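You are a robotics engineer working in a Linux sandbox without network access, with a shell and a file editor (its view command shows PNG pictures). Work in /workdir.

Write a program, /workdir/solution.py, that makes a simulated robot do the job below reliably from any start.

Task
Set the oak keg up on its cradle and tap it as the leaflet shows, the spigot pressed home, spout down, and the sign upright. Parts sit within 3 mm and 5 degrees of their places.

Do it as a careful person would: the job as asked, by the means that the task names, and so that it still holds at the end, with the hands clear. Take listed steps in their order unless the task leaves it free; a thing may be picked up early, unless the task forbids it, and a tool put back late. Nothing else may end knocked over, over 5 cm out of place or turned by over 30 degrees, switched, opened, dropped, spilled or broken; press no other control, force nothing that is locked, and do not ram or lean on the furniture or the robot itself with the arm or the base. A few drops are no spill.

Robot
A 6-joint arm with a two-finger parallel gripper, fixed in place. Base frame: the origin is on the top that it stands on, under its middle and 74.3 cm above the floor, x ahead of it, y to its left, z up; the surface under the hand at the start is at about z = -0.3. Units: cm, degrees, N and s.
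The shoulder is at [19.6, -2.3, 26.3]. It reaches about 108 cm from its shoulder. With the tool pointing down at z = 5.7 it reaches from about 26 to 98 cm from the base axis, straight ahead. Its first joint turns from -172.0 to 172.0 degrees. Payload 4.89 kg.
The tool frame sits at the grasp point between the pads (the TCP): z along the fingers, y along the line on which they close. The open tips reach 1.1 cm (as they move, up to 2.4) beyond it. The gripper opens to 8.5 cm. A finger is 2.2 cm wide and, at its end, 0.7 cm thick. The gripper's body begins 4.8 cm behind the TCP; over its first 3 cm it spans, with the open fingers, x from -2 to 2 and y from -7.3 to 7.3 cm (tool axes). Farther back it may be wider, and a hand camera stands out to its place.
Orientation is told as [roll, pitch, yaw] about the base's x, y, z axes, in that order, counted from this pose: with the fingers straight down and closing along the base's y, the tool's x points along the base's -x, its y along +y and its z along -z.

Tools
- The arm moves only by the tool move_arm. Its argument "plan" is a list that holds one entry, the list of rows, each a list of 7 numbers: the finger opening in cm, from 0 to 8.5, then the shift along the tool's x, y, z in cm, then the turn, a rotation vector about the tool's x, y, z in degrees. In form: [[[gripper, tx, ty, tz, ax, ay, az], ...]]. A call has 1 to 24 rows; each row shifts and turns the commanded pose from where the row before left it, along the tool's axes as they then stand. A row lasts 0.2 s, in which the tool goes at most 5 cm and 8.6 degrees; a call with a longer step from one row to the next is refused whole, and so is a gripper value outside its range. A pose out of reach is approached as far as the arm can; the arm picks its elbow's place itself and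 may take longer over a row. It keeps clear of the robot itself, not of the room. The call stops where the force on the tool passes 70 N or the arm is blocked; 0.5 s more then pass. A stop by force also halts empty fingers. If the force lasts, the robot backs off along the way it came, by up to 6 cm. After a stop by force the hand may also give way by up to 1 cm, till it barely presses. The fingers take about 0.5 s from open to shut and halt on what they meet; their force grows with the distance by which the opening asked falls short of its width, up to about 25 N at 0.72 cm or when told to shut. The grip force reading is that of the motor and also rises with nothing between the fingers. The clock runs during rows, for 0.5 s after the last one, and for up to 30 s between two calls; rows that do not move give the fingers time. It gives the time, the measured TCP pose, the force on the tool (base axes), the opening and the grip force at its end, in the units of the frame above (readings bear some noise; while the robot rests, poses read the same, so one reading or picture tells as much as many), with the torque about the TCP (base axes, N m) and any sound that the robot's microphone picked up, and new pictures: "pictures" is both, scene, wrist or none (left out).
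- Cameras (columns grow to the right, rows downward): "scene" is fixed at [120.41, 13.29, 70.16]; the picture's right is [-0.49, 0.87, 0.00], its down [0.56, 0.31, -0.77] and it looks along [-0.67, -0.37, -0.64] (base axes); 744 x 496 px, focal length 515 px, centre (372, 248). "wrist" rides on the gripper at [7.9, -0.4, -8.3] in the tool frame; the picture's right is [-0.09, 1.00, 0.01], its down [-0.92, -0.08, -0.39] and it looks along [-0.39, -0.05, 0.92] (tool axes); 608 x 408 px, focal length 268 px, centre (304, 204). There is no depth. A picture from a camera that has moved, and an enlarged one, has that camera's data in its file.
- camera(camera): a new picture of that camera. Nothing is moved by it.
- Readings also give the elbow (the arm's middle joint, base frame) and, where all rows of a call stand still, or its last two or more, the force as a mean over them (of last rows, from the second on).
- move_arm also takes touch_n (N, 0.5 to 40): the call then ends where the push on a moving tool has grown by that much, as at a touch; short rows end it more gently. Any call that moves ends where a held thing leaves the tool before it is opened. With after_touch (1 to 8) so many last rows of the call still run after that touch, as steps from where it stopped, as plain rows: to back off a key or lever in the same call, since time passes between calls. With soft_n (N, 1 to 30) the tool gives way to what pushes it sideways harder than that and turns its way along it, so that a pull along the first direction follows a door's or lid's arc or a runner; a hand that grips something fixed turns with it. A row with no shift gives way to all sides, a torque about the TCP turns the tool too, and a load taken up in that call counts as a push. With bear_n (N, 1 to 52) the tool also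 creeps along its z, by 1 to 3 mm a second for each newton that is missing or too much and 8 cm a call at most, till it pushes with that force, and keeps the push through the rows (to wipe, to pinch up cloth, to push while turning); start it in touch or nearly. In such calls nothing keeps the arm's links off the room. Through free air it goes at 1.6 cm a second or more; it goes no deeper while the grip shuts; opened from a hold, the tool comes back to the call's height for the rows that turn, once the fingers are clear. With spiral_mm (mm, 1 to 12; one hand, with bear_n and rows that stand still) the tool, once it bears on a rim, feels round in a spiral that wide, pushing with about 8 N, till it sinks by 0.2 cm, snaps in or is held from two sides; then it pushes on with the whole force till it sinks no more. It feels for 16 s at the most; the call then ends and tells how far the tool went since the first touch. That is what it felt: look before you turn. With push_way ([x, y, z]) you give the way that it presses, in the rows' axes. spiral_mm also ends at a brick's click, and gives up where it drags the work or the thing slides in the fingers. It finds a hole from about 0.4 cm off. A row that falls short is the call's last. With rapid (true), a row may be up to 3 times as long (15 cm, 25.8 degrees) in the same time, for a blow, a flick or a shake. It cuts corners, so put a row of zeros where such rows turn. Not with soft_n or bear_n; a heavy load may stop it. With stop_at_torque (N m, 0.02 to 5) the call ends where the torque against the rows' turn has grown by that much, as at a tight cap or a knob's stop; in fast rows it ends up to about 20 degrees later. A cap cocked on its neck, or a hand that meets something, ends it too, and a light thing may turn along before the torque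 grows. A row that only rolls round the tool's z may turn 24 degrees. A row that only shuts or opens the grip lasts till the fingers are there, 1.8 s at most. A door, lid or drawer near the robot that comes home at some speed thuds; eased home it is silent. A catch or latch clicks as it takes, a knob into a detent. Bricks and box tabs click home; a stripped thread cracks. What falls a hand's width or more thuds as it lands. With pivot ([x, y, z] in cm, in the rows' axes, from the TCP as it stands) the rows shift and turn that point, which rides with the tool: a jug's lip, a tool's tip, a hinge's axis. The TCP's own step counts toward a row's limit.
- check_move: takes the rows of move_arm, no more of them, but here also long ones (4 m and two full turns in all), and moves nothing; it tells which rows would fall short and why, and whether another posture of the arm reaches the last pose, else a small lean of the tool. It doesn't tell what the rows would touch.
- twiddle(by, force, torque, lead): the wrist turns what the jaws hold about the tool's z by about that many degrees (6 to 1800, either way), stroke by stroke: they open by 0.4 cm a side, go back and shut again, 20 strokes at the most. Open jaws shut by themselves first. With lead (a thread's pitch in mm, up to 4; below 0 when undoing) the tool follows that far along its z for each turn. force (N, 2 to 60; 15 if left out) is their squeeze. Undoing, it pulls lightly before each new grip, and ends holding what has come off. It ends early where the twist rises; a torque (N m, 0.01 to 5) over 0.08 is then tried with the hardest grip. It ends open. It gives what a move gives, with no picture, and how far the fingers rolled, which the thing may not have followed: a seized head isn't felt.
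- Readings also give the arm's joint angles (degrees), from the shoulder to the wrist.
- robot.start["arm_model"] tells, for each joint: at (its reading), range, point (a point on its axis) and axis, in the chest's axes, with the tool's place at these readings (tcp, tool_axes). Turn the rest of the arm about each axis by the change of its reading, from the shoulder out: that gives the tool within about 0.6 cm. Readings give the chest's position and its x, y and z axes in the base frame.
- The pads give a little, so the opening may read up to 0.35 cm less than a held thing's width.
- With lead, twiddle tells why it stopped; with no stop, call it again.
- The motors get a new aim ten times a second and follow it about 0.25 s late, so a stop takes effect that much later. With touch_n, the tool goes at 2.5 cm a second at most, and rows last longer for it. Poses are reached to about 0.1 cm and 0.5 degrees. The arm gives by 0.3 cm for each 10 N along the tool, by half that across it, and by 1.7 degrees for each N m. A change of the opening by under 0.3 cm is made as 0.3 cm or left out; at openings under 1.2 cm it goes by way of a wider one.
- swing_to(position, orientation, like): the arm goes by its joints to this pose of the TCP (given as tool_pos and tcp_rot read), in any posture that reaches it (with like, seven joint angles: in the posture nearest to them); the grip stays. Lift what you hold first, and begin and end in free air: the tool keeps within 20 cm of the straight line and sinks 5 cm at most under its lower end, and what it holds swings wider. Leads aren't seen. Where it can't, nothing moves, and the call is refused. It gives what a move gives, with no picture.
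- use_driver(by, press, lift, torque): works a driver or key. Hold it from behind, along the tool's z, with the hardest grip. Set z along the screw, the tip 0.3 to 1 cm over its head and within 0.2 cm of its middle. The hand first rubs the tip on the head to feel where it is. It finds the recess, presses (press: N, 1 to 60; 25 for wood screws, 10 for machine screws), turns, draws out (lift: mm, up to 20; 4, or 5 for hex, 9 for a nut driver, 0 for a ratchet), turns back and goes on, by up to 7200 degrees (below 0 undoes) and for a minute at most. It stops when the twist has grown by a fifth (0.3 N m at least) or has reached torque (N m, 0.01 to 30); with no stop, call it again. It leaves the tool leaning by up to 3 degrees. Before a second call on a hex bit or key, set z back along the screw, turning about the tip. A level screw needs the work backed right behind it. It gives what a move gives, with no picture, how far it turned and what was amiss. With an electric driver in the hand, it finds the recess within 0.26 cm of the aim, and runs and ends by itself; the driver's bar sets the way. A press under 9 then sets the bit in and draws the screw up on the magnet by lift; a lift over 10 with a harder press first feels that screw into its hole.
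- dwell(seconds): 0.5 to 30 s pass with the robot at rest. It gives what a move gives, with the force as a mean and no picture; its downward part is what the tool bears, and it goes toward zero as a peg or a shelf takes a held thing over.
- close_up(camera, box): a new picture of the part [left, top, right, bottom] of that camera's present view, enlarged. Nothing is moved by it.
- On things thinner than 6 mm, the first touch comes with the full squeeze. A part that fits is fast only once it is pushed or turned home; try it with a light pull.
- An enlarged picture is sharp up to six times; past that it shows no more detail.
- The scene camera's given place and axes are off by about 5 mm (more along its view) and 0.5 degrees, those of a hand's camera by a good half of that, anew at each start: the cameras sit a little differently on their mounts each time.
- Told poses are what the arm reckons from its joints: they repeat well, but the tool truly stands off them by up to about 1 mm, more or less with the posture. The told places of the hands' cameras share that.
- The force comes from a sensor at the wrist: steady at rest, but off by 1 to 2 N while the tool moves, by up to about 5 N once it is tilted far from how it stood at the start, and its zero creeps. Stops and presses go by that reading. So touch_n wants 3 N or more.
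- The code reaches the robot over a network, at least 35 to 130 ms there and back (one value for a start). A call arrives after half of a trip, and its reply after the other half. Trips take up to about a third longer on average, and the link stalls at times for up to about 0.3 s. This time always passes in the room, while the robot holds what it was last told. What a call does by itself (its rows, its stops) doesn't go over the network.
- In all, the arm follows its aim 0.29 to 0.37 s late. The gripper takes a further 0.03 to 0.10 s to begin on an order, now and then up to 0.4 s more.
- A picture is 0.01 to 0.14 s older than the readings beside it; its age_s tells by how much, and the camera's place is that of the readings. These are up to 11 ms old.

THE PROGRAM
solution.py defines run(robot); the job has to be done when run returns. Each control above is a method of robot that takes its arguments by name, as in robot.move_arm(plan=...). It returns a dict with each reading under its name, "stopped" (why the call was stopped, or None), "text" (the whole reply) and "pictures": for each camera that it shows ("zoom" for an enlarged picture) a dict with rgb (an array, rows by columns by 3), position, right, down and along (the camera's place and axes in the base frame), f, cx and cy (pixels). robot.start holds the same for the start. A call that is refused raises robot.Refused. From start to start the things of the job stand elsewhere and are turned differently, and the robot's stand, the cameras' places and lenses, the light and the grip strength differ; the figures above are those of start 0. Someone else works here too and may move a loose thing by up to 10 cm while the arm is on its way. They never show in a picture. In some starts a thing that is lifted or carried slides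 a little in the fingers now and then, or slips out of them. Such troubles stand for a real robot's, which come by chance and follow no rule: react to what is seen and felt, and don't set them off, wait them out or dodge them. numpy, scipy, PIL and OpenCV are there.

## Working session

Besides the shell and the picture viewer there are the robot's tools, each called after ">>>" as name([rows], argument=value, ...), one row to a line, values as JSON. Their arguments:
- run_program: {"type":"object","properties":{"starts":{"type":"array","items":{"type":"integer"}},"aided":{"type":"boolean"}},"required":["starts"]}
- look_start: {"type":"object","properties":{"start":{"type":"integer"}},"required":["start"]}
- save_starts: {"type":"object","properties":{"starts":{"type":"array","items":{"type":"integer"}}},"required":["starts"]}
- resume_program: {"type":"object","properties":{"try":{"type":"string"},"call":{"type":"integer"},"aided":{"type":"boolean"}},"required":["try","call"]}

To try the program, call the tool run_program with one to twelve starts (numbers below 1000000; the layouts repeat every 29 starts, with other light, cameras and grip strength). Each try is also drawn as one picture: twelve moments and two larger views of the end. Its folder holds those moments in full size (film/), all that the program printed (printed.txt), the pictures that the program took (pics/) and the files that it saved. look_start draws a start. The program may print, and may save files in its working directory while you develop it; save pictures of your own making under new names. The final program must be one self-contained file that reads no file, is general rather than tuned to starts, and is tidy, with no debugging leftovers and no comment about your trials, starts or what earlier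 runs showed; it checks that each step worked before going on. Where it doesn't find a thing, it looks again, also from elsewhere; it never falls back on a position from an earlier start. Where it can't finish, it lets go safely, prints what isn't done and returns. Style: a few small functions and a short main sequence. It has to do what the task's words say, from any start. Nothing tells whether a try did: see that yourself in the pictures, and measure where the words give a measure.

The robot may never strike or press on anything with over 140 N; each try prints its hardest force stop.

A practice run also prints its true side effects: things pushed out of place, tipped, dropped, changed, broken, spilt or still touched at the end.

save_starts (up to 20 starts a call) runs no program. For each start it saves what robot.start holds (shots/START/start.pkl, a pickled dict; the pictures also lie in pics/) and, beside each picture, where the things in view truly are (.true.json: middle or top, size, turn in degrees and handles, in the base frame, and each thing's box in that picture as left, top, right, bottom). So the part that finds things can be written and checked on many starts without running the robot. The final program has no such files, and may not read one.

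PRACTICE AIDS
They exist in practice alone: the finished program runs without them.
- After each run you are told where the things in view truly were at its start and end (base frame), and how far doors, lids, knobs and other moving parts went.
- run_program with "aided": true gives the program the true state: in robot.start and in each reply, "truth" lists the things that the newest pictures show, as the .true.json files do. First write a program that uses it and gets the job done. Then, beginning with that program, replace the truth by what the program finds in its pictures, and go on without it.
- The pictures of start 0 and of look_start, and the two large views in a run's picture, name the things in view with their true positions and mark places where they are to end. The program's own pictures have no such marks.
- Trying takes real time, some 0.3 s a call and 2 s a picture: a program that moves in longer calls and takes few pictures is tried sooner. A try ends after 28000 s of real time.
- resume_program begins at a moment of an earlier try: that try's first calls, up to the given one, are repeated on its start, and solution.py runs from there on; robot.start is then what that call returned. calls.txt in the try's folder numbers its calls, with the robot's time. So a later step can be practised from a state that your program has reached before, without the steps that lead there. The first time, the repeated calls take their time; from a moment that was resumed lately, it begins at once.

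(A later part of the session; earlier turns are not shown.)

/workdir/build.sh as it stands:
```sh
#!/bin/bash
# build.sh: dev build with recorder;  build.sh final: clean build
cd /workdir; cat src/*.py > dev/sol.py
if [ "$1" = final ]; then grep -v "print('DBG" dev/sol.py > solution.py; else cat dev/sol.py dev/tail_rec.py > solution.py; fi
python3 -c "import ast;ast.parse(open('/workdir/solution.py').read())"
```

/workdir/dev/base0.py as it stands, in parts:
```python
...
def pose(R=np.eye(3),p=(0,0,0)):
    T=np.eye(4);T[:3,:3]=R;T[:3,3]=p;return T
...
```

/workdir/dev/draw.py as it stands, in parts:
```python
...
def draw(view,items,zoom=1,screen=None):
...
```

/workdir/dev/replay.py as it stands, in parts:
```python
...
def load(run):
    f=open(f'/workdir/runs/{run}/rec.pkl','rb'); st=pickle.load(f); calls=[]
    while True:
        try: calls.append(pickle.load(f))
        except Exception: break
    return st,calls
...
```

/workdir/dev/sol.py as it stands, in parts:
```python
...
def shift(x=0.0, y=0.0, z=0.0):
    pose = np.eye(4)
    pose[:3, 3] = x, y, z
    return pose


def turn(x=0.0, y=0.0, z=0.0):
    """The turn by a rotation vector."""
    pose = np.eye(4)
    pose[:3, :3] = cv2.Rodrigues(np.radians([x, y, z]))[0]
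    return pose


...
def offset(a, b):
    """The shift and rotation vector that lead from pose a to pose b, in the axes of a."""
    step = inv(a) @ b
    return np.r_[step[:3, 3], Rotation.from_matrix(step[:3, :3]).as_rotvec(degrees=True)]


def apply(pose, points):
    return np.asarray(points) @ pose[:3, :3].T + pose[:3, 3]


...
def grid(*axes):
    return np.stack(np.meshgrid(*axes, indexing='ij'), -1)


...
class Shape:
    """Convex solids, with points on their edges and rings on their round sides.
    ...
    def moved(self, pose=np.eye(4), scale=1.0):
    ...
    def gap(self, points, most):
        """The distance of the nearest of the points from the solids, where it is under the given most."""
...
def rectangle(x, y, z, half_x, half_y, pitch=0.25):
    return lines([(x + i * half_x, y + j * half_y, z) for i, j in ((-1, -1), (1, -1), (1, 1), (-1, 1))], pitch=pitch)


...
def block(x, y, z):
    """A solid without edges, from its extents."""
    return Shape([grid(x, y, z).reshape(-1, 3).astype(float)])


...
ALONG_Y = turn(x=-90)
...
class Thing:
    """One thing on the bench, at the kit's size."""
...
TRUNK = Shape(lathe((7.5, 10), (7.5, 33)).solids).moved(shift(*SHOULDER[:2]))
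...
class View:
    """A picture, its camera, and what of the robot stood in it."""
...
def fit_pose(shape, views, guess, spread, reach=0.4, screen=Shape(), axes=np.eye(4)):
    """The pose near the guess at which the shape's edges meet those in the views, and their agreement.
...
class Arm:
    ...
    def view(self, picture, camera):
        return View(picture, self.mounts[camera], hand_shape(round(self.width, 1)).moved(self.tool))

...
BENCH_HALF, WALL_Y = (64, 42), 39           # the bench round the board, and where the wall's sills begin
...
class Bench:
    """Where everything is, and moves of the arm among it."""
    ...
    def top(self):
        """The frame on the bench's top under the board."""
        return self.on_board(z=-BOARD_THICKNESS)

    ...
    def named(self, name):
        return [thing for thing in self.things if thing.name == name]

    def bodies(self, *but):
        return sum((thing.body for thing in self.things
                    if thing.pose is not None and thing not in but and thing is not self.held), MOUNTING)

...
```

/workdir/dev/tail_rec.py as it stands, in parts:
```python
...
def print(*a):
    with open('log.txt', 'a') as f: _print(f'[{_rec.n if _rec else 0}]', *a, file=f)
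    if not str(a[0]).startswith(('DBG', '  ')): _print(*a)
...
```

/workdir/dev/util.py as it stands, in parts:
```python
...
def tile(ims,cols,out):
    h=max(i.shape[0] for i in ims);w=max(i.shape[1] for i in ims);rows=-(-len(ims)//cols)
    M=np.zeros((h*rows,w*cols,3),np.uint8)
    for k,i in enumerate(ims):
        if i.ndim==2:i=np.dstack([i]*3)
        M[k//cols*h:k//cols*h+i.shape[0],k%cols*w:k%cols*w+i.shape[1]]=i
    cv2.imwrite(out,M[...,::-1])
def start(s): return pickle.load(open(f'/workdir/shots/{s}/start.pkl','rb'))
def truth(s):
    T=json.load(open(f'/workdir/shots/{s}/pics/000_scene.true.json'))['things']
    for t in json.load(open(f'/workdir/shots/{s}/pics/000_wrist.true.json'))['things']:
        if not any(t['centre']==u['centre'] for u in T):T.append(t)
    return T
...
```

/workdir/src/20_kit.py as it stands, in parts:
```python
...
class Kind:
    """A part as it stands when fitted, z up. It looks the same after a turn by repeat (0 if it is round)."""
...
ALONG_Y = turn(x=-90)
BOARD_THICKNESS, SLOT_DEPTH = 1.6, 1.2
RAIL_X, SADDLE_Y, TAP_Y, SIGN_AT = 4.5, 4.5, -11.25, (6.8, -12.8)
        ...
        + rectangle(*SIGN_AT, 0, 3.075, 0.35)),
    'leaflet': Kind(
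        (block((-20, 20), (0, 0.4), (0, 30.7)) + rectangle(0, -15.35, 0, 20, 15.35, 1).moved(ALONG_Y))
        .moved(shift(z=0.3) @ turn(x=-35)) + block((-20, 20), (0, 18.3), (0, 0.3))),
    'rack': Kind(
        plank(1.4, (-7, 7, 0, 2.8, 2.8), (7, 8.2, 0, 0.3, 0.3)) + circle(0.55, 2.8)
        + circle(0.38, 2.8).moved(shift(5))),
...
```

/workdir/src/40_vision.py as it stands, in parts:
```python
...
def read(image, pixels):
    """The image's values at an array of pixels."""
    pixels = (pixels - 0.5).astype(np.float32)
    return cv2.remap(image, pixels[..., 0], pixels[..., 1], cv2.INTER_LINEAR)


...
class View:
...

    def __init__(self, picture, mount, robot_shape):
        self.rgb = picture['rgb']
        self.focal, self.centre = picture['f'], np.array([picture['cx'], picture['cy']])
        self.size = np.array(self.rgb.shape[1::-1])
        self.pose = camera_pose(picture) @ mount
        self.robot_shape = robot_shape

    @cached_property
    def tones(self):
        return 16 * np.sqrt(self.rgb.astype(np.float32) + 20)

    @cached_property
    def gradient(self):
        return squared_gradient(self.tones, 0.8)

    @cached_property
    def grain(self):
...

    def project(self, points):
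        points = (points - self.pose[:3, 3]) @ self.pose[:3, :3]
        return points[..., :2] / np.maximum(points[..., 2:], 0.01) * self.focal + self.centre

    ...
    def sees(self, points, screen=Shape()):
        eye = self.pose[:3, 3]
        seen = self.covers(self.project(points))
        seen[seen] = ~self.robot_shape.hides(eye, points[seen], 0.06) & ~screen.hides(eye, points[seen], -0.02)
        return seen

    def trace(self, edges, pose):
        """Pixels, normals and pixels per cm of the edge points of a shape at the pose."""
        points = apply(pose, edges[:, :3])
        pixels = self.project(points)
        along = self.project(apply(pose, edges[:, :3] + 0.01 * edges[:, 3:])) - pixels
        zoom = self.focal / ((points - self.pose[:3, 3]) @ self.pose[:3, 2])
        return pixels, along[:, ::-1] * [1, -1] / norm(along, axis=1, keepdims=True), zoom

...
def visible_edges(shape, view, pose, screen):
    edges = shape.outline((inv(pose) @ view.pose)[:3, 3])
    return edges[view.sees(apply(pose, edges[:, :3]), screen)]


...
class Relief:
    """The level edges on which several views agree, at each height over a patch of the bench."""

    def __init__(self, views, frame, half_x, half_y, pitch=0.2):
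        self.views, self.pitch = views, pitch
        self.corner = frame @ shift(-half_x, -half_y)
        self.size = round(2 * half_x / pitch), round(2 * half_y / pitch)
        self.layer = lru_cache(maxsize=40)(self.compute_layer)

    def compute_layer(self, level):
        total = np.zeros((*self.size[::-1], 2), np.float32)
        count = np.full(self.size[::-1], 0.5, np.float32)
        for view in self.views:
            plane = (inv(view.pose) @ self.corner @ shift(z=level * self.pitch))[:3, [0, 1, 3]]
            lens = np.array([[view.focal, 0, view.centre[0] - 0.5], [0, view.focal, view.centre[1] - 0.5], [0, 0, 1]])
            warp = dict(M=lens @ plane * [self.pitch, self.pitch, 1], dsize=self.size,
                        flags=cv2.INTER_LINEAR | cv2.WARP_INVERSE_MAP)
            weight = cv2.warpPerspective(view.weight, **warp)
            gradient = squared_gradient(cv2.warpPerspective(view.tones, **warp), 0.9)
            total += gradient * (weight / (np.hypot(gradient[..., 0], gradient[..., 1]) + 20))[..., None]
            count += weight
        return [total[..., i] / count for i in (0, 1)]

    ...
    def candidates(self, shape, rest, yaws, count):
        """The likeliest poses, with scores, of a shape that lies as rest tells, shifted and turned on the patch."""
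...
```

```bash
cd /workdir && grep -h DBG runs/009_*/log.txt | cut -c1-150; cat > dev/surv.py <<'E'
import pickle, glob, numpy as np, sol
from sol import *
class A: pass
def survey(s):
    f=sorted(glob.glob(f'/workdir/runs/*_start{s}/survey.pkl'))[-1]
    scale,board,vs=pickle.load(open(f,'rb'))
    b=Bench.__new__(Bench); b.scale=scale; b.board=Thing('board',scale,board); b.things=[b.board]; b.held=None; b.surveyed=False
    views=[]
    for rgb,f,c,p,sol_ in vs:
        v=View.__new__(View); v.rgb,v.focal,v.centre,v.pose=rgb,f,c,p; v.size=np.array(rgb.shape[1::-1]); v.robot_shape=Shape(sol_); views.append(v)
    return b,views
E
cd dev && python3 -c "
from surv import *; from util import tile
b,V=survey(3)
tile([cv2.resize(v.rgb,None,fx=.62,fy=.62,interpolation=cv2.INTER_AREA) for v in V[::2]+V[1::2]],5,'/workdir/tmp/a.png')
"
```

```text
[28] DBG calib 6 [-0.269 -0.262 -0.326  0.376  0.026  0.379 -0.316  0.173  0.145  0.008 -0.41 ] 1.0258655356373636
[28] DBG scale 0.9906104519122785 [ 36.287 -43.192  -0.911]
[29] DBG calib 6 [-0.271  0.564  0.181  0.263 -0.024  0.342 -0.117 -0.305 -0.183  0.371 -0.134] 1.6560283351787497
[29] DBG scale 0.9409686726199984 [59.867 -7.585 -0.325]
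[29] DBG calib 6 [ 0.322  0.238 -0.464 -0.     0.009 -0.141  0.173  0.51  -0.034  0.077  0.031] 1.27525864964521
[29] DBG scale 0.9737400922537469 [ 59.096 -14.328  -1.022]
[28] DBG calib 6 [ 0.267  0.33   0.214  0.292 -0.031 -0.023 -0.076  0.888 -0.048 -0.055 -0.29 ] 2.2203276032909183
[28] DBG scale 0.9335318482948984 [25.507 46.656 -0.28 ]
[28] DBG calib 6 [ 0.429  0.119 -0.095 -0.222 -0.016 -0.049 -0.112 -0.318  0.097  0.09   0.271] 1.7239495501553126
[28] DBG scale 0.9487522689636627 [ 53.347 -20.802  -0.613]
[29] DBG calib 6 [-0.232  0.225  0.023 -0.35  -0.01   0.203 -0.088  0.251 -0.069 -0.002  0.328] 0.928751464413069
[29] DBG scale 0.9550889091093158 [ 34.681 -15.144  -0.505]
[28] DBG calib 6 [-0.083 -0.482 -0.231  0.266 -0.032  0.489  0.085 -0.074 -0.079  0.119 -0.185] 1.2227705262748605
[28] DBG scale 0.9325070408932993 [ 49.152 -34.734  -0.723]
[29] DBG calib 6 [-0.166  0.015  0.242  0.212  0.018  0.413 -0.138  0.554  0.197 -0.219 -0.273] 1.3850160711961652
[29] DBG scale 0.9834979838697478 [35.147 -8.082 -0.332]
[29] DBG calib 6 [-0.151  0.25  -0.206 -0.082 -0.037  0.269 -0.047  0.596 -0.002 -0.107  0.035] 1.488781640988129
[29] DBG scale 0.9279389563098059 [57.826 -8.674 -0.69 ]
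```

View /workdir/tmp/a.png

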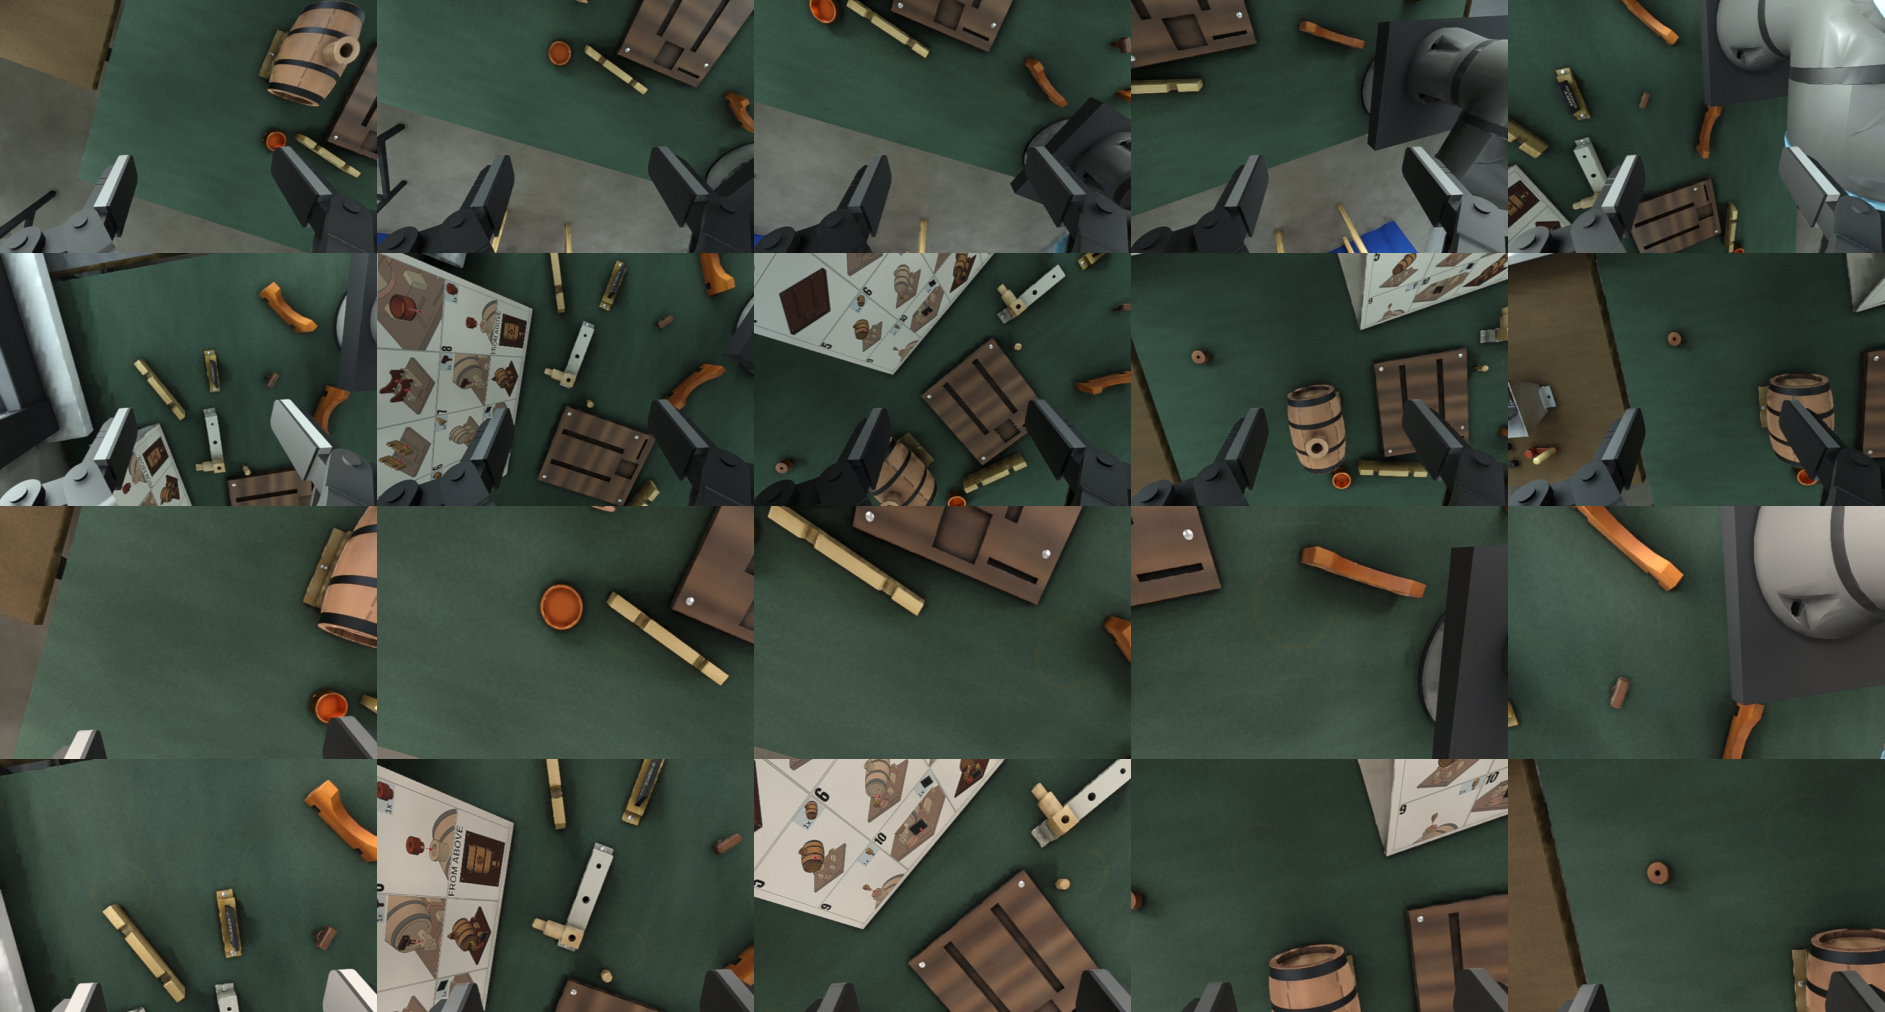

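```bash
cd /workdir/dev && cat > t2.py <<'E'
from surv import *; import util; from draw import draw
ims=[]
for s in range(20):
    T=util.truth(s); L=[t for t in T if 'leaf' in t['name']]; S=[t for t in T if 'wooden spigot' in t['name']][0]; R=[t for t in T if 'rail' in t['name']][0]
    if not L: continue
    L=L[0]; sc=R['size'][0]/17.02
    B=shift(*S['centre'][:2])@turn(z=S['yaw'])@shift(-16.7*sc,-13.35*sc)
    print(s,round(sc,3),L['size'],apply(inv(B),L['centre']).round(1),(L['yaw']-S['yaw']+180)%360-180,L['foot_top_z'], round(L['size'][0]/L['size'][2],3), round(L['size'][1]/L['size'][2],3))
    if s in (1,3,9):
        b,V=survey(s); k=L['size'][0]/41.8
        P=shift(*L['centre'][:2],b.top[2,3])@turn(z=L['yaw'])@shift(y=-L['size'][1]/2)
        sh=(block((-20.9,20.9),(0,.4),(0,31.8))+rectangle(0,-15.9,0,20.9,15.9,1).moved(ALONG_Y)).moved(shift(z=.3)@turn(x=-35),k)
        v=View(util.start(s)['pictures']['scene'],np.eye(4),Shape())
        ims+=[draw(v,[(sh,P)])[:408,:608],draw(V[14],[(sh,P)]),draw(V[16],[(sh,P)])]
util.tile(ims,3,'/workdir/tmp/a.png')
E
python3 t2.py
```

```text
1 0.987 [39.1, 17.9, 24.7] [-8.7 30.1 11.5] 8.0 [-0.8, 23.9] 1.583 0.725
2 0.969 [39.3, 18.0, 24.8] [-3.1 29.4 11.4] -1.0 [-1.0, 23.8] 1.585 0.726
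3 0.934 [40.8, 18.7, 25.8] [ 5.3 29.  12.6] 9.0 [-0.3, 25.5] 1.581 0.725
4 0.94 [39.0, 17.9, 24.6] [-9.7 27.1 11.7] 4.0 [-0.6, 24.1] 1.585 0.728
6 0.952 [39.3, 18.0, 24.9] [-3.7 28.5 12. ] -6.0 [-0.4, 24.4] 1.578 0.723
8 0.987 [40.9, 18.8, 25.9] [-0.6 28.2 12.7] 6.0 [-0.2, 25.7] 1.579 0.726
9 0.928 [40.4, 18.5, 25.5] [-2.1 27.7 12.1] 0.0 [-0.7, 24.8] 1.584 0.725
10 0.934 [40.5, 18.6, 25.6] [-7.9 28.6 12.5] -5.0 [-0.3, 25.3] 1.582 0.727
11 0.981 [39.2, 18.0, 24.8] [-9.4 24.3 12.4] -5.0 [0.0, 24.8] 1.581 0.726
13 0.934 [41.9, 19.2, 26.5] [-2.1 27.2 12.5] -2.0 [-0.7, 25.7] 1.581 0.725
15 0.999 [41.8, 19.2, 26.4] [-18.4  25.1  13. ] -3.0 [-0.2, 26.3] 1.583 0.727
16 0.946 [40.8, 18.7, 25.8] [-1.1 26.6 12. ] 1.0 [-0.9, 24.9] 1.581 0.725
17 0.934 [40.6, 18.6, 25.6] [-0.6 30.4 12.6] -9.0 [-0.2, 25.4] 1.586 0.727
18 0.969 [39.5, 18.1, 25.0] [-14.5  22.   12.4] 2.0 [-0.1, 24.8] 1.58 0.724
```

View /workdir/tmp/a.png

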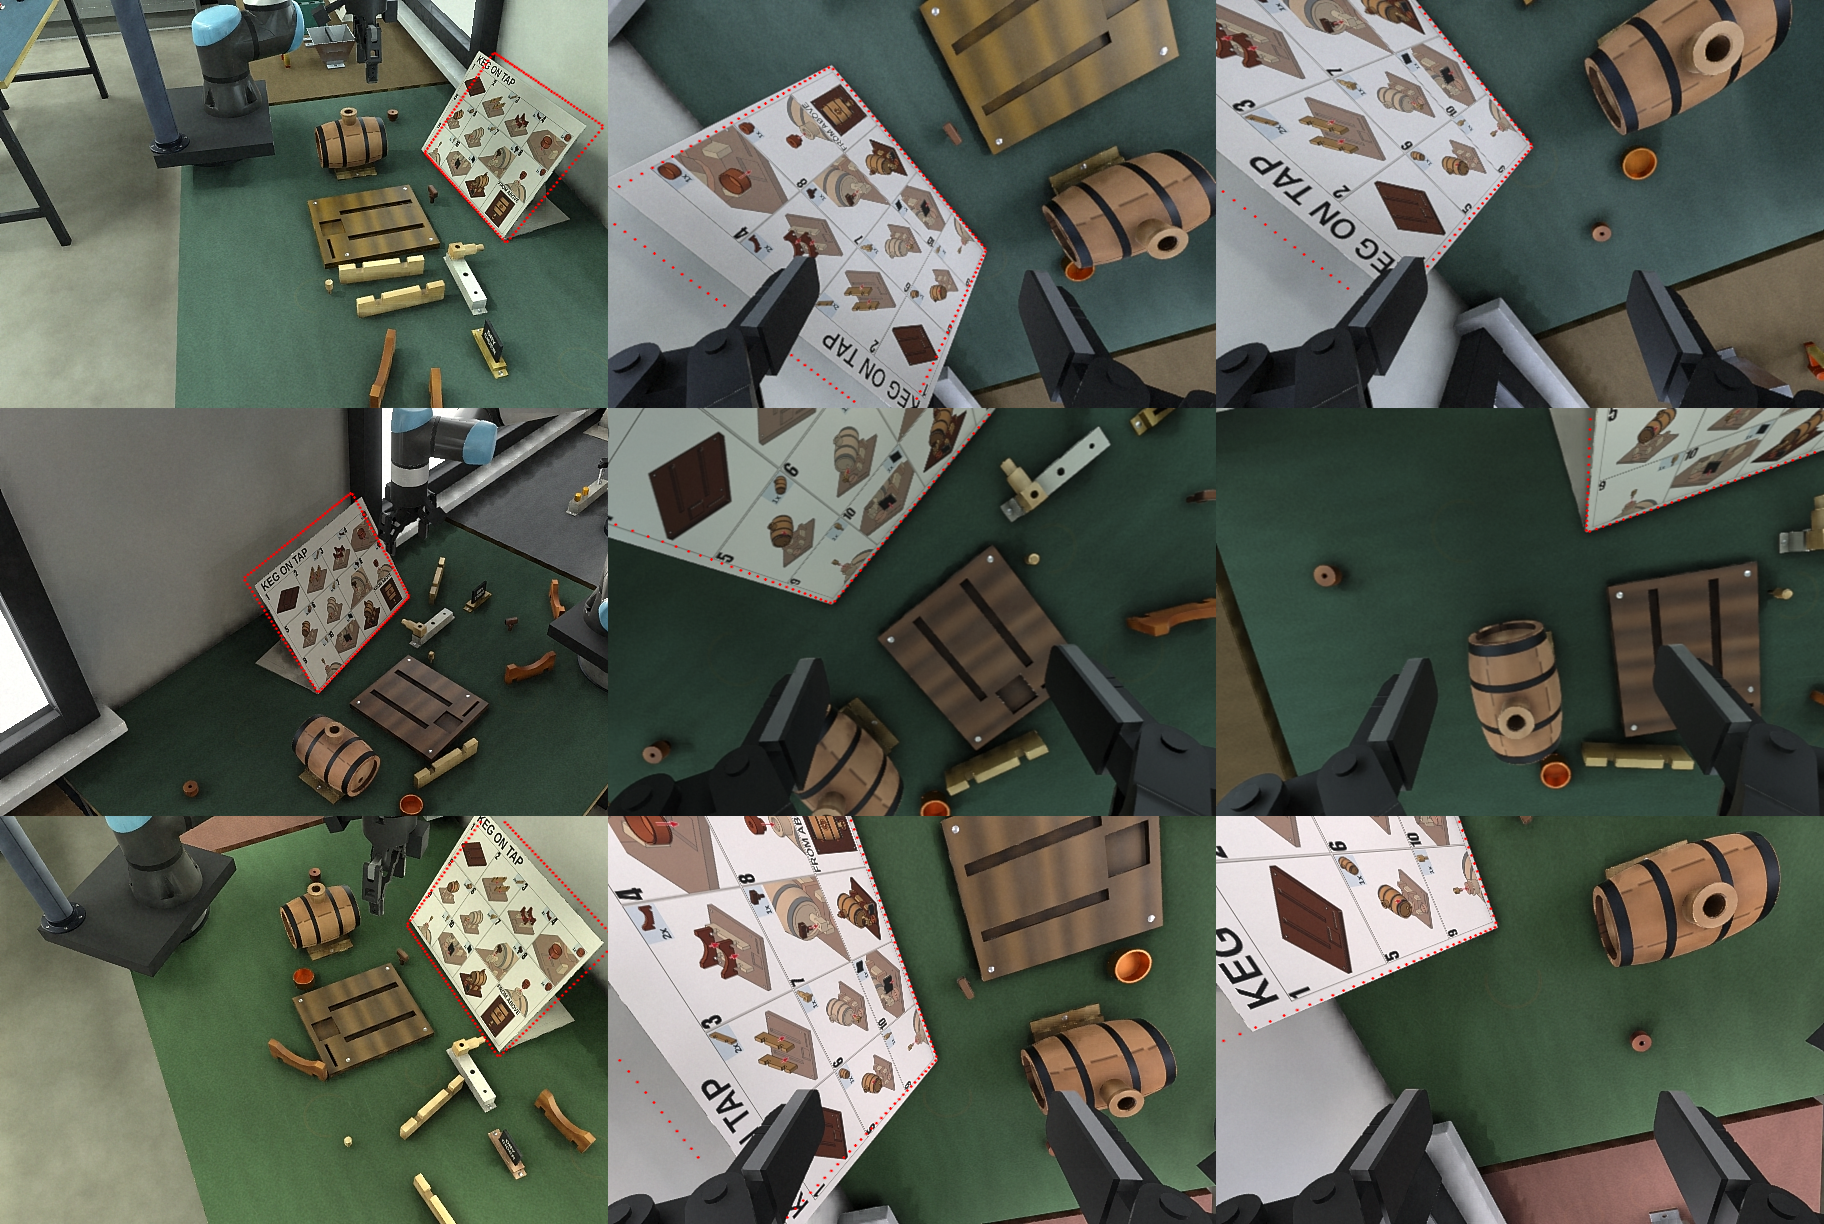

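```bash
cd /workdir/dev && cat > t2.py <<'E'
from surv import *; import util; from draw import draw
for s in (1,9,4):
    T=util.truth(s); L=[t for t in T if 'leaf' in t['name']][0]
    b,V=survey(s); k=L['size'][0]/41.8
    P=shift(*L['centre'][:2],b.top[2,3])@turn(z=L['yaw'])@shift(y=-L['size'][1]/2)
    out=[]
    for lean in np.arange(22,30.1,1):
        h=26.1/np.cos(np.radians(lean))
        sh=(block((-20.9,20.9),(0,.2),(0,h))+rectangle(0,-h/2,0,20.9,h/2,1).moved(ALONG_Y)).moved(shift(z=.3)@turn(x=-lean),k)
        p,a=fit_pose(sh,V,P,[.5,.5,.2,0,0,1],0.5)
        out.append((lean,round(a,2),offset(P,p)[:3].round(2).tolist()))
    print(s,sorted(out,key=lambda o:-o[1])[:3])
E
python3 t2.py; grep -n "chock" -i *.py | head
```

```text
1 [(np.float64(30.0), np.float64(0.85), [0.01, -0.11, 0.07]), (np.float64(29.0), np.float64(0.82), [-0.01, -0.09, 0.03]), (np.float64(28.0), np.float64(0.77), [0.01, -0.09, 0.02])]
9 [(np.float64(30.0), np.float64(0.9), [-0.14, -0.11, -0.08]), (np.float64(29.0), np.float64(0.86), [-0.13, -0.09, -0.12]), (np.float64(28.0), np.float64(0.82), [-0.11, -0.09, -0.13])]
4 [(np.float64(30.0), np.float64(0.83), [-0.07, 0.05, 0.21]), (np.float64(29.0), np.float64(0.72), [-0.01, 0.07, 0.15]), (np.float64(28.0), np.float64(0.64), [-0.05, 0.11, 0.03])]
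```

```bash
cd /workdir && python3 - <<'E'
s=open('src/20_kit.py').read()
a=s.index("    'leaflet': Kind("); b=s.index("    'rack': Kind(")
s=s[:a]+"""    'leaflet': Kind(
        Shape([np.array([(x, y, z) for x in (-20.9, 20.9) for y, z in ((0, 0), (0, 0.3), (15.1, 26.4), (19.2, 0))])])
        + rectangle(0, -15.05, 0, 20.9, 15.05, 1).moved(shift(z=0.3) @ turn(x=-120))),
    'chock': Kind(block((-5.9, 5.9), (-5.2, 5.2), (0, 0.6)) + block((-4.6, 4.6), (-5.2, 5.2), (0, 2.2))),
"""+s[b:]
s=s.replace("SLOT_DEPTH = 1.6, 1.2","SLOT_DEPTH = 1.6, 0.8")
open('src/20_kit.py','w').write(s)
s=open('src/40_vision.py').read()
s=s.replace("lru_cache(maxsize=40)(self.compute_layer)","lru_cache(maxsize=60)(self.compute_layer)")
open('src/40_vision.py','w').write(s)
E
./build.sh; cd dev; cat > t3.py <<'E'
from surv import *; import util, time, sys
cv2.setNumThreads(1)
NM={'rail':'rail','saddle':'saddle','keg':'oak keg','handle':'handle','bung':'bung','peg':'peg','dish':'dish','sign':'sign','spigot':'wooden spigot','leaflet':'leaflet'}
def colour(shape,views,pose,screen):
    c=[]
    for v in views:
        P=apply(pose,shape.middle+0.8*(shape.skin-shape.middle))[::5]
        P=P[v.sees(P,screen)]
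        if len(P): c.append(read(v.rgb,v.project(P)[None])[0])
    if not c: return np.zeros(3)
    return np.median(np.concatenate(c),0)
def best_views(views,point,screen,n=6):
    vs=[v for v in views if v.sees(point[None],screen)[0]]
    return sorted(vs,key=lambda v:norm(v.pose[:3,3]-point)/v.focal)[:n]
for s in map(int,sys.argv[1:]):
    b,V=survey(s); T=util.truth(s); t0=time.time()
    fine=Relief(V,b.top,*BENCH_HALF); coarse=Relief(V,b.top,*BENCH_HALF,0.4)
    for name in 'leaflet keg rack stand rail rail saddle saddle spigot dish sign bung handle peg'.split():
        t1=time.time(); res=[]
        for sc in ((.94,.965,.99) if name=='leaflet' else (b.scale,)):
            th=Thing(name,sc); rel=coarse if name in('leaflet','keg') else fine
            step=min(15,np.degrees(2.2*rel.pitch/th.shape.radius))
            yaws=np.arange(0,th.repeat or 1,step)
            if name in('leaflet','rack','stand'): yaws=np.arange(-14,14.1,step)
            zs={'leaflet':[0],'rack':[0],'stand':[0],'keg':[6.6],'spigot':[4.0],'rail':[0,1.6],'saddle':[0,1.6]}.get(name,[0,.4,.8,1.6])
            C=sorted((c for z in zs for c in rel.candidates(th.shape,shift(z=z*sc),yaws,25)),key=lambda c:-c[0])
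            others=b.bodies(); core=th.grips[0].frame[:3,3] if th.grips else th.shape.middle
            keep=[]
            for sco,p in C:
                if others.gap(apply(p,core)[None],1)<0.1: continue
                if any(norm(p[:3,3]-q[:3,3])<1.5 for _,q in keep): continue
                keep.append((sco,p))
            for sco,p in keep[:5]:
                vs=V if name=='leaflet' else best_views(V,apply(p,core),others)
                p,a=fit_pose(th.shape,vs,p,[.3,.3,.2,1,1,4],0.4,others)
                res.append((sco,a,p,th,colour(th.shape,vs,p,others)))
        res.sort(key=lambda r:-r[0]*r[1]**2)
        def err(r):
            m=apply(r[2],r[3].shape.middle); return min([norm(m-t['centre']) for t in T if NM.get(name,'#') in t['name']],default=-1)
        th=res[0][3]; th.pose=res[0][2]; b.things.append(th)
        print(s,name.ljust(7),' | '.join('%.2f %.2f e%.2f %s'%(r[0],r[1],err(r),r[4].astype(int)) for r in res[:3]),'%.1fs'%(time.time()-t1), offset(b.top,th.pose).round(2)/np.r_[[b.scale]*3,1,1,1] if name in('rack','stand','keg','spigot') else '')
E
python3 t3.py 0 6
```

```text
0 leaflet 0.31 0.75 e-1.00 [196 192 181] | 0.29 0.75 e-1.00 [202 195 186] | 0.29 0.73 e-1.00 [198 192 182] 4.8s 
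0 keg     0.34 0.80 e0.11 [156 125  93] | 0.21 0.18 e28.76 [152 133 105] | 0.22 0.14 e37.30 [153 138 109] 0.6s [ -26.962   -0.96     6.722    0.43     2.93  -179.92 ]
0 rack    0.68 0.76 e-1.00 [210 207 201] | 0.37 0.52 e-1.00 [206 203 196] | 0.35 0.42 e-1.00 [188 184 172] 1.2s [23.769 12.041  0.086  0.4    0.09  -0.03 ]
0 stand   0.55 0.74 e-1.00 [120 108  76] | 0.31 0.41 e-1.00 [34 42 34] | 0.25 0.42 e-1.00 [33 41 33] 0.5s [41.603  9.872 -0.     0.73  -0.15  -0.02 ]
0 rail    0.68 0.80 e0.15 [96 84 53] | 0.69 0.75 e0.15 [115 104  68] | 0.40 0.18 e19.22 [30 36 31] 1.9s 
0 rail    0.69 0.75 e0.15 [115 104  68] | 0.38 0.42 e22.50 [32 36 30] | 0.40 0.18 e19.22 [30 36 31] 1.1s 
0 saddle  0.52 0.78 e0.15 [116  73  52] | 0.44 0.77 e0.11 [135  90  55] | 0.39 0.65 e47.10 [204 205 189] 5.8s 
0 saddle  0.44 0.77 e0.11 [135  90  55] | 0.39 0.65 e47.10 [204 205 189] | 0.39 0.60 e47.06 [205 205 189] 1.2s 
0 spigot  0.54 0.76 e0.15 [160 140 110] | 0.38 0.32 e7.59 [230 230 223] | 0.36 0.30 e5.89 [219 221 212] 1.0s [18.299 12.116  4.003 -1.99  -0.28   0.23 ]
0 dish    0.84 0.84 e0.16 [123  66  36] | 0.38 0.32 e39.29 [77 54 49] | 0.35 0.23 e46.48 [94 63 55] 0.7s 
0 sign    0.67 0.60 e15.73 [222 223 215] | 0.68 0.53 e15.97 [63 64 59] | 0.66 0.42 e16.84 [162 161 152] 0.9s 
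0 bung    0.77 0.66 e0.08 [128  75  59] | 0.35 0.50 e24.62 [224 225 216] | 0.40 0.47 e16.26 [0 0 0] 0.4s 
0 handle  0.68 0.62 e31.44 [182 169 121] | 0.70 0.57 e40.48 [190 175 133] | 0.66 0.56 e8.31 [203 203 187] 1.4s 
0 peg     0.83 0.71 e0.07 [237 212 159] | 0.41 0.52 e38.21 [81 64 46] | 0.45 0.32 e48.00 [67 55 39] 0.3s 
6 leaflet 0.42 0.79 e0.22 [190 163 126] | 0.29 0.64 e1.25 [201 187 155] | 0.34 0.47 e4.40 [183 168 136] 4.8s 
6 keg     0.34 0.75 e0.10 [161 116  75] | 0.26 0.16 e31.16 [135  98  69] | 0.22 0.15 e26.46 [127  91  63] 0.6s [-26.217  -1.037   6.68    1.58    0.07   -0.25 ]
6 rack    0.68 0.87 e-1.00 [218 216 183] | 0.34 0.49 e-1.00 [212 210 168] | 0.38 0.46 e-1.00 [207 206 178] 1.1s [23.045 11.559  0.01   0.24   0.    -0.05 ]
6 stand   0.68 0.87 e-1.00 [220 173 120] | 0.27 0.27 e-1.00 [54 56 39] | 0.29 0.24 e-1.00 [40 50 38] 0.5s [40.352  9.455  0.084 -0.17  -0.4    0.02 ]
6 rail    0.73 0.80 e0.14 [161 139  85] | 0.64 0.82 e0.14 [252 241 158] | 0.42 0.21 e42.31 [119 148 121] 2.2s 
6 rail    0.64 0.82 e0.14 [252 241 158] | 0.41 0.21 e43.28 [117 146 119] | 0.42 0.21 e42.31 [119 148 121] 1.2s 
6 saddle  0.56 0.86 e0.15 [210 137  81] | 0.56 0.83 e0.17 [159 100  67] | 0.49 0.86 e0.11 [209 136  82] 6.0s 
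6 saddle  0.56 0.83 e0.17 [159 100  67] | 0.49 0.86 e0.11 [223 157 106] | 0.35 0.58 e22.33 [25 28 20] 1.4s 
6 spigot  0.58 0.75 e0.12 [207 182 113] | 0.33 0.39 e23.74 [180 145 106] | 0.34 0.37 e21.77 [179 138  95] 1.0s [17.569 11.591  4.083 -2.92   0.07   0.   ]
6 dish    0.82 0.66 e0.11 [172  97  46] | 0.52 0.55 e0.28 [172  88  42] | 0.41 0.31 e44.48 [91 62 45] 0.8s 
6 sign    0.65 0.57 e18.68 [19 24 18] | 0.67 0.55 e20.57 [201 207 182] | 0.66 0.53 e17.73 [184 182 161] 1.0s 
6 bung    0.89 0.77 e0.07 [155 101  75] | 0.38 0.55 e42.12 [0 0 0] | 0.43 0.43 e1.45 [155 104  79] 0.5s 
6 handle  0.66 0.50 e25.13 [254 238 169] | 0.67 0.49 e14.89 [246 173 125] | 0.66 0.46 e39.78 [123  88  60] 1.5s 
6 peg     0.83 0.73 e0.09 [223 198 141] | 0.42 0.31 e48.26 [148 120  84] | 0.42 0.15 e47.22 [106  78  55] 0.4s 
```

```bash
cd /workdir && python3 - <<'E'
s=open('src/40_vision.py').read()
a=s.index("    @cached_property\n    def weight"); b=s.index("    def project(self")
s=s[:a]+'''    def weights(self, screen, known):
        """How much each pixel tells: most straight down, nothing on the robot or on the screen.
        In the second channel the edges of the known shape are left out too."""
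        free, fresh = np.zeros(self.size[::-1], np.uint8), np.ones(self.size[::-1], np.uint8)
        free[2:-2, 2:-2] = 1
        for solid in self.robot_shape.solids + screen.solids:
            points = np.concatenate([share * solid + (1 - share) * solid[:, None] for share in (0.2, 0.5)]).reshape(-1, 3)
            ahead = points[apply(inv(self.pose), points)[:, 2] > 1]
            if len(ahead) > 4:
                cv2.fillConvexPoly(free, cv2.convexHull(self.project(ahead).astype(np.int32)), 0)
        pixels, normals, zoom = self.trace(visible_edges(known, self, np.eye(4), Shape()), np.eye(4))
        for pixel, along, size in zip(pixels, normals[:, ::-1] * [1, -1], zoom):
            ends = [tuple((pixel + side * size * along).astype(int)) for side in (-0.4, 0.4)]
            cv2.line(fresh, *ends, 0, int(3 + 0.5 * size))
        rays = (grid(*map(np.arange, self.size)).swapaxes(0, 1) - self.centre) / self.focal
        steep = -(rays @ self.pose[2, :2] + self.pose[2, 2]) / np.sqrt(1 + (rays ** 2).sum(2))
        weight = cv2.erode(free, np.ones((9, 9))) * np.maximum(steep - 0.35, 0) * 3
        return np.dstack([weight, weight * fresh]).astype(np.float32)

'''+s[b:]
s=s.replace('''    def __init__(self, views, frame, half_x, half_y, pitch=0.2):
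        self.views, self.pitch = views, pitch
''','''    def __init__(self, views, frame, half_x, half_y, pitch, screen=Shape(), known=Shape()):
        self.views, self.pitch = [(view, view.weights(screen, known)) for view in views], pitch
''').replace("""        for view in self.views:
            plane""","""        for view, weights in self.views:
            plane""").replace("""            weight = cv2.warpPerspective(view.weight, **warp)
""","""            weight, fresh = cv2.split(cv2.warpPerspective(weights, **warp))
""").replace("total += gradient * (weight / (","total += gradient * (fresh / (")
open('src/40_vision.py','w').write(s)
s=open('dev/t3.py').read()
s=s.replace("""    fine=Relief(V,b.top,*BENCH_HALF); coarse=Relief(V,b.top,*BENCH_HALF,0.4)
""","""    def mk(p):
        sup=[t for t in b.things if t.name in('board','rack','stand')]
        return Relief(V,b.top,*BENCH_HALF,p,b.bodies(*sup)+TRUNK,sum((t.body for t in sup),Shape()))
    coarse=mk(.4)
""").replace("""        t1=time.time(); res=[]
""","""        t1=time.time(); res=[]
        if name in('rack','rail','dish') and not b.named(name): fine=mk(.2)
""").replace(", offset(b.top,th.pose).round(2)/np.r_[[b.scale]*3,1,1,1] if name in('rack','stand','keg','spigot') else ''","")
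open('dev/t3.py','w').write(s)
E
./build.sh; cd dev; (python3 t3.py 0 3 > ../tmp/o1 &  python3 t3.py 6 4 > ../tmp/o2; wait); cat ../tmp/o1 ../tmp/o2 | grep -v "leaflet\|keg\|rack"
```

```text
0 stand   0.55 0.74 e-1.00 [120 108  76] | 0.31 0.41 e-1.00 [34 42 34] | 0.25 0.42 e-1.00 [33 41 33] 0.7s
0 rail    0.68 0.80 e0.15 [96 84 53] | 0.68 0.75 e0.15 [115 104  68] | 0.40 0.18 e19.22 [30 36 31] 3.7s
0 rail    0.68 0.75 e0.15 [115 104  68] | 0.38 0.42 e4.43 [131 119  81] | 0.40 0.18 e19.22 [30 36 31] 1.2s
0 saddle  0.53 0.78 e0.15 [116  73  52] | 0.47 0.77 e0.11 [135  90  55] | 0.33 0.29 e1.66 [116  77  53] 7.1s
0 saddle  0.47 0.77 e0.11 [135  90  55] | 0.34 0.28 e1.55 [130  86  55] | 0.31 0.17 e30.10 [71 63 55] 1.4s
0 spigot  0.42 0.76 e0.15 [160 140 110] | 0.27 0.26 e30.14 [151 153 154] | 0.28 0.25 e30.25 [152 153 154] 1.0s
0 dish    0.84 0.84 e0.16 [123  66  36] | 0.33 0.21 e46.63 [89 64 55] | 0.29 0.16 e44.96 [95 66 56] 4.2s
0 sign    0.63 0.17 e26.77 [36 44 36] | 0.64 0.17 e27.02 [36 45 37] | 0.65 0.17 e28.49 [34 41 35] 2.4s
0 bung    0.69 0.66 e0.08 [128  75  59] | 0.39 0.35 e1.43 [128  76  58] | 0.30 0.33 e45.57 [129  86  52] 2.0s
0 handle  0.65 0.72 e0.04 [83 65 45] | 0.56 0.40 e43.41 [153 158 158] | 0.57 0.28 e65.78 [68 54 41] 2.2s
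0 peg     0.83 0.71 e0.07 [237 212 159] | 0.38 0.27 e18.23 [162 138  79] | 0.40 0.17 e44.55 [96 69 57] 1.4s
3 stand   0.51 0.76 e-1.00 [82 73 46] | 0.23 0.38 e-1.00 [27 38 31] | 0.21 0.33 e-1.00 [26 36 30] 0.7s
3 rail    0.74 0.88 e0.03 [128 110  76] | 0.69 0.86 e0.09 [124 108  71] | 0.55 0.86 e0.12 [128 110  77] 4.8s
3 rail    0.69 0.86 e0.09 [124 108  71] | 0.55 0.85 e0.18 [66 58 40] | 0.45 0.63 e0.40 [124 111  74] 1.4s
3 saddle  0.52 0.84 e0.09 [155  94  41] | 0.47 0.83 e0.08 [113  66  33] | 0.45 0.84 e0.11 [155  94  41] 6.5s
3 saddle  0.45 0.85 e0.11 [192 125  60] | 0.47 0.83 e0.08 [113  66  33] | 0.33 0.38 e1.55 [110  65  35] 1.5s
3 spigot  0.42 0.79 e0.05 [145 136 101] | 0.29 0.40 e24.12 [108  95  63] | 0.28 0.24 e27.70 [102  56  28] 1.0s
3 dish    0.85 0.80 e0.09 [113  46  17] | 0.60 0.66 e0.55 [113  46  17] | 0.51 0.27 e43.42 [34 41 34] 3.8s
3 sign    0.61 0.22 e27.77 [26 35 30] | 0.60 0.20 e27.29 [21 29 25] | 0.61 0.18 e27.71 [19 26 22] 2.4s
3 bung    0.86 0.78 e0.04 [104  75  55] | 0.57 0.42 e1.81 [114  83  61] | 0.31 0.35 e43.36 [128  54  20] 2.0s
3 handle  0.74 0.74 e0.13 [92 69 52] | 0.56 0.48 e42.30 [14 19 16] | 0.56 0.32 e97.92 [46 40 25] 2.9s
3 peg     0.74 0.73 e0.07 [119 102  69] | 0.43 0.32 e18.55 [102  54  26] | 0.52 0.28 e61.57 [104  77  57] 1.6s
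6 stand   0.68 0.87 e-1.00 [220 173 120] | 0.27 0.27 e-1.00 [54 56 39] | 0.29 0.24 e-1.00 [40 50 38] 0.7s
6 rail    0.70 0.80 e0.14 [161 139  85] | 0.64 0.82 e0.14 [252 241 158] | 0.42 0.21 e42.31 [119 148 121] 3.8s
6 rail    0.64 0.82 e0.14 [252 241 158] | 0.41 0.21 e43.28 [117 146 119] | 0.42 0.21 e42.31 [119 148 121] 1.2s
6 saddle  0.56 0.86 e0.15 [210 137  81] | 0.56 0.83 e0.17 [159 100  67] | 0.49 0.86 e0.11 [209 136  82] 7.1s
6 saddle  0.56 0.83 e0.17 [159 100  67] | 0.49 0.86 e0.11 [223 157 106] | 0.37 0.50 e1.92 [206 137  83] 1.2s
6 spigot  0.46 0.75 e0.12 [207 182 113] | 0.27 0.30 e30.34 [110 126  98] | 0.27 0.28 e33.82 [198 127  82] 1.2s
6 dish    0.82 0.66 e0.11 [172  97  46] | 0.52 0.55 e0.28 [172  88  42] | 0.46 0.22 e16.66 [62 76 57] 4.1s
6 sign    0.63 0.27 e57.17 [121 149 121] | 0.64 0.21 e54.62 [138 170 137] | 0.63 0.19 e66.20 [40 48 34] 2.3s
6 bung    0.89 0.77 e0.07 [155 101  75] | 0.43 0.43 e1.45 [155 104  79] | 0.24 0.55 e42.12 [0 0 0] 1.9s
6 handle  0.58 0.47 e26.23 [76 64 31] | 0.61 0.35 e24.88 [87 72 34] | 0.61 0.32 e24.10 [90 76 37] 2.3s
6 peg     0.83 0.73 e0.09 [223 198 141] | 0.43 0.34 e62.14 [147 123  79] | 0.38 0.15 e48.61 [88 65 44] 1.5s
4 stand   0.58 0.81 e-1.00 [79 75 48] | 0.31 0.63 e-1.00 [138 120  68] | 0.39 0.52 e-1.00 [133 114  66] 0.7s
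4 rail    0.72 0.84 e0.19 [137 119  69] | 0.55 0.85 e0.20 [137 119  69] | 0.65 0.67 e0.22 [111  96  54] 4.7s
4 rail    0.55 0.85 e0.20 [97 80 39] | 0.65 0.67 e0.22 [111  96  54] | 0.43 0.43 e19.12 [114  69  46] 1.4s
4 saddle  0.55 0.84 e0.23 [91 54 36] | 0.43 0.82 e0.29 [92 55 36] | 0.56 0.71 e0.24 [119  71  46] 6.9s
4 saddle  0.43 0.85 e0.29 [101  58  39] | 0.56 0.71 e0.24 [119  71  46] | 0.45 0.72 e0.34 [121  72  47] 1.3s
4 spigot  0.40 0.75 e0.24 [139 124  87] | 0.31 0.32 e12.60 [118 100  55] | 0.33 0.30 e10.43 [129 110  64] 1.3s
4 dish    0.84 0.75 e0.11 [88 38 26] | 0.66 0.66 e0.46 [87 38 26] | 0.45 0.25 e14.29 [38 49 35] 3.3s
4 sign    0.63 0.33 e23.14 [109  67  47] | 0.62 0.28 e29.64 [21 31 21] | 0.62 0.28 e28.90 [23 33 23] 2.3s
4 bung    0.84 0.82 e0.20 [115  70  55] | 0.25 0.48 e58.99 [79 59 46] | 0.30 0.29 e15.83 [93 43 32] 1.9s
4 handle  0.71 0.39 e17.12 [114  67  47] | 0.70 0.37 e17.81 [115  67  47] | 0.71 0.35 e18.69 [120  72  48] 2.6s
4 peg     0.76 0.69 e0.27 [120 101  67] | 0.43 0.46 e1.35 [137 117  89] | 0.48 0.30 e31.73 [199 180 121] 1.6s
```

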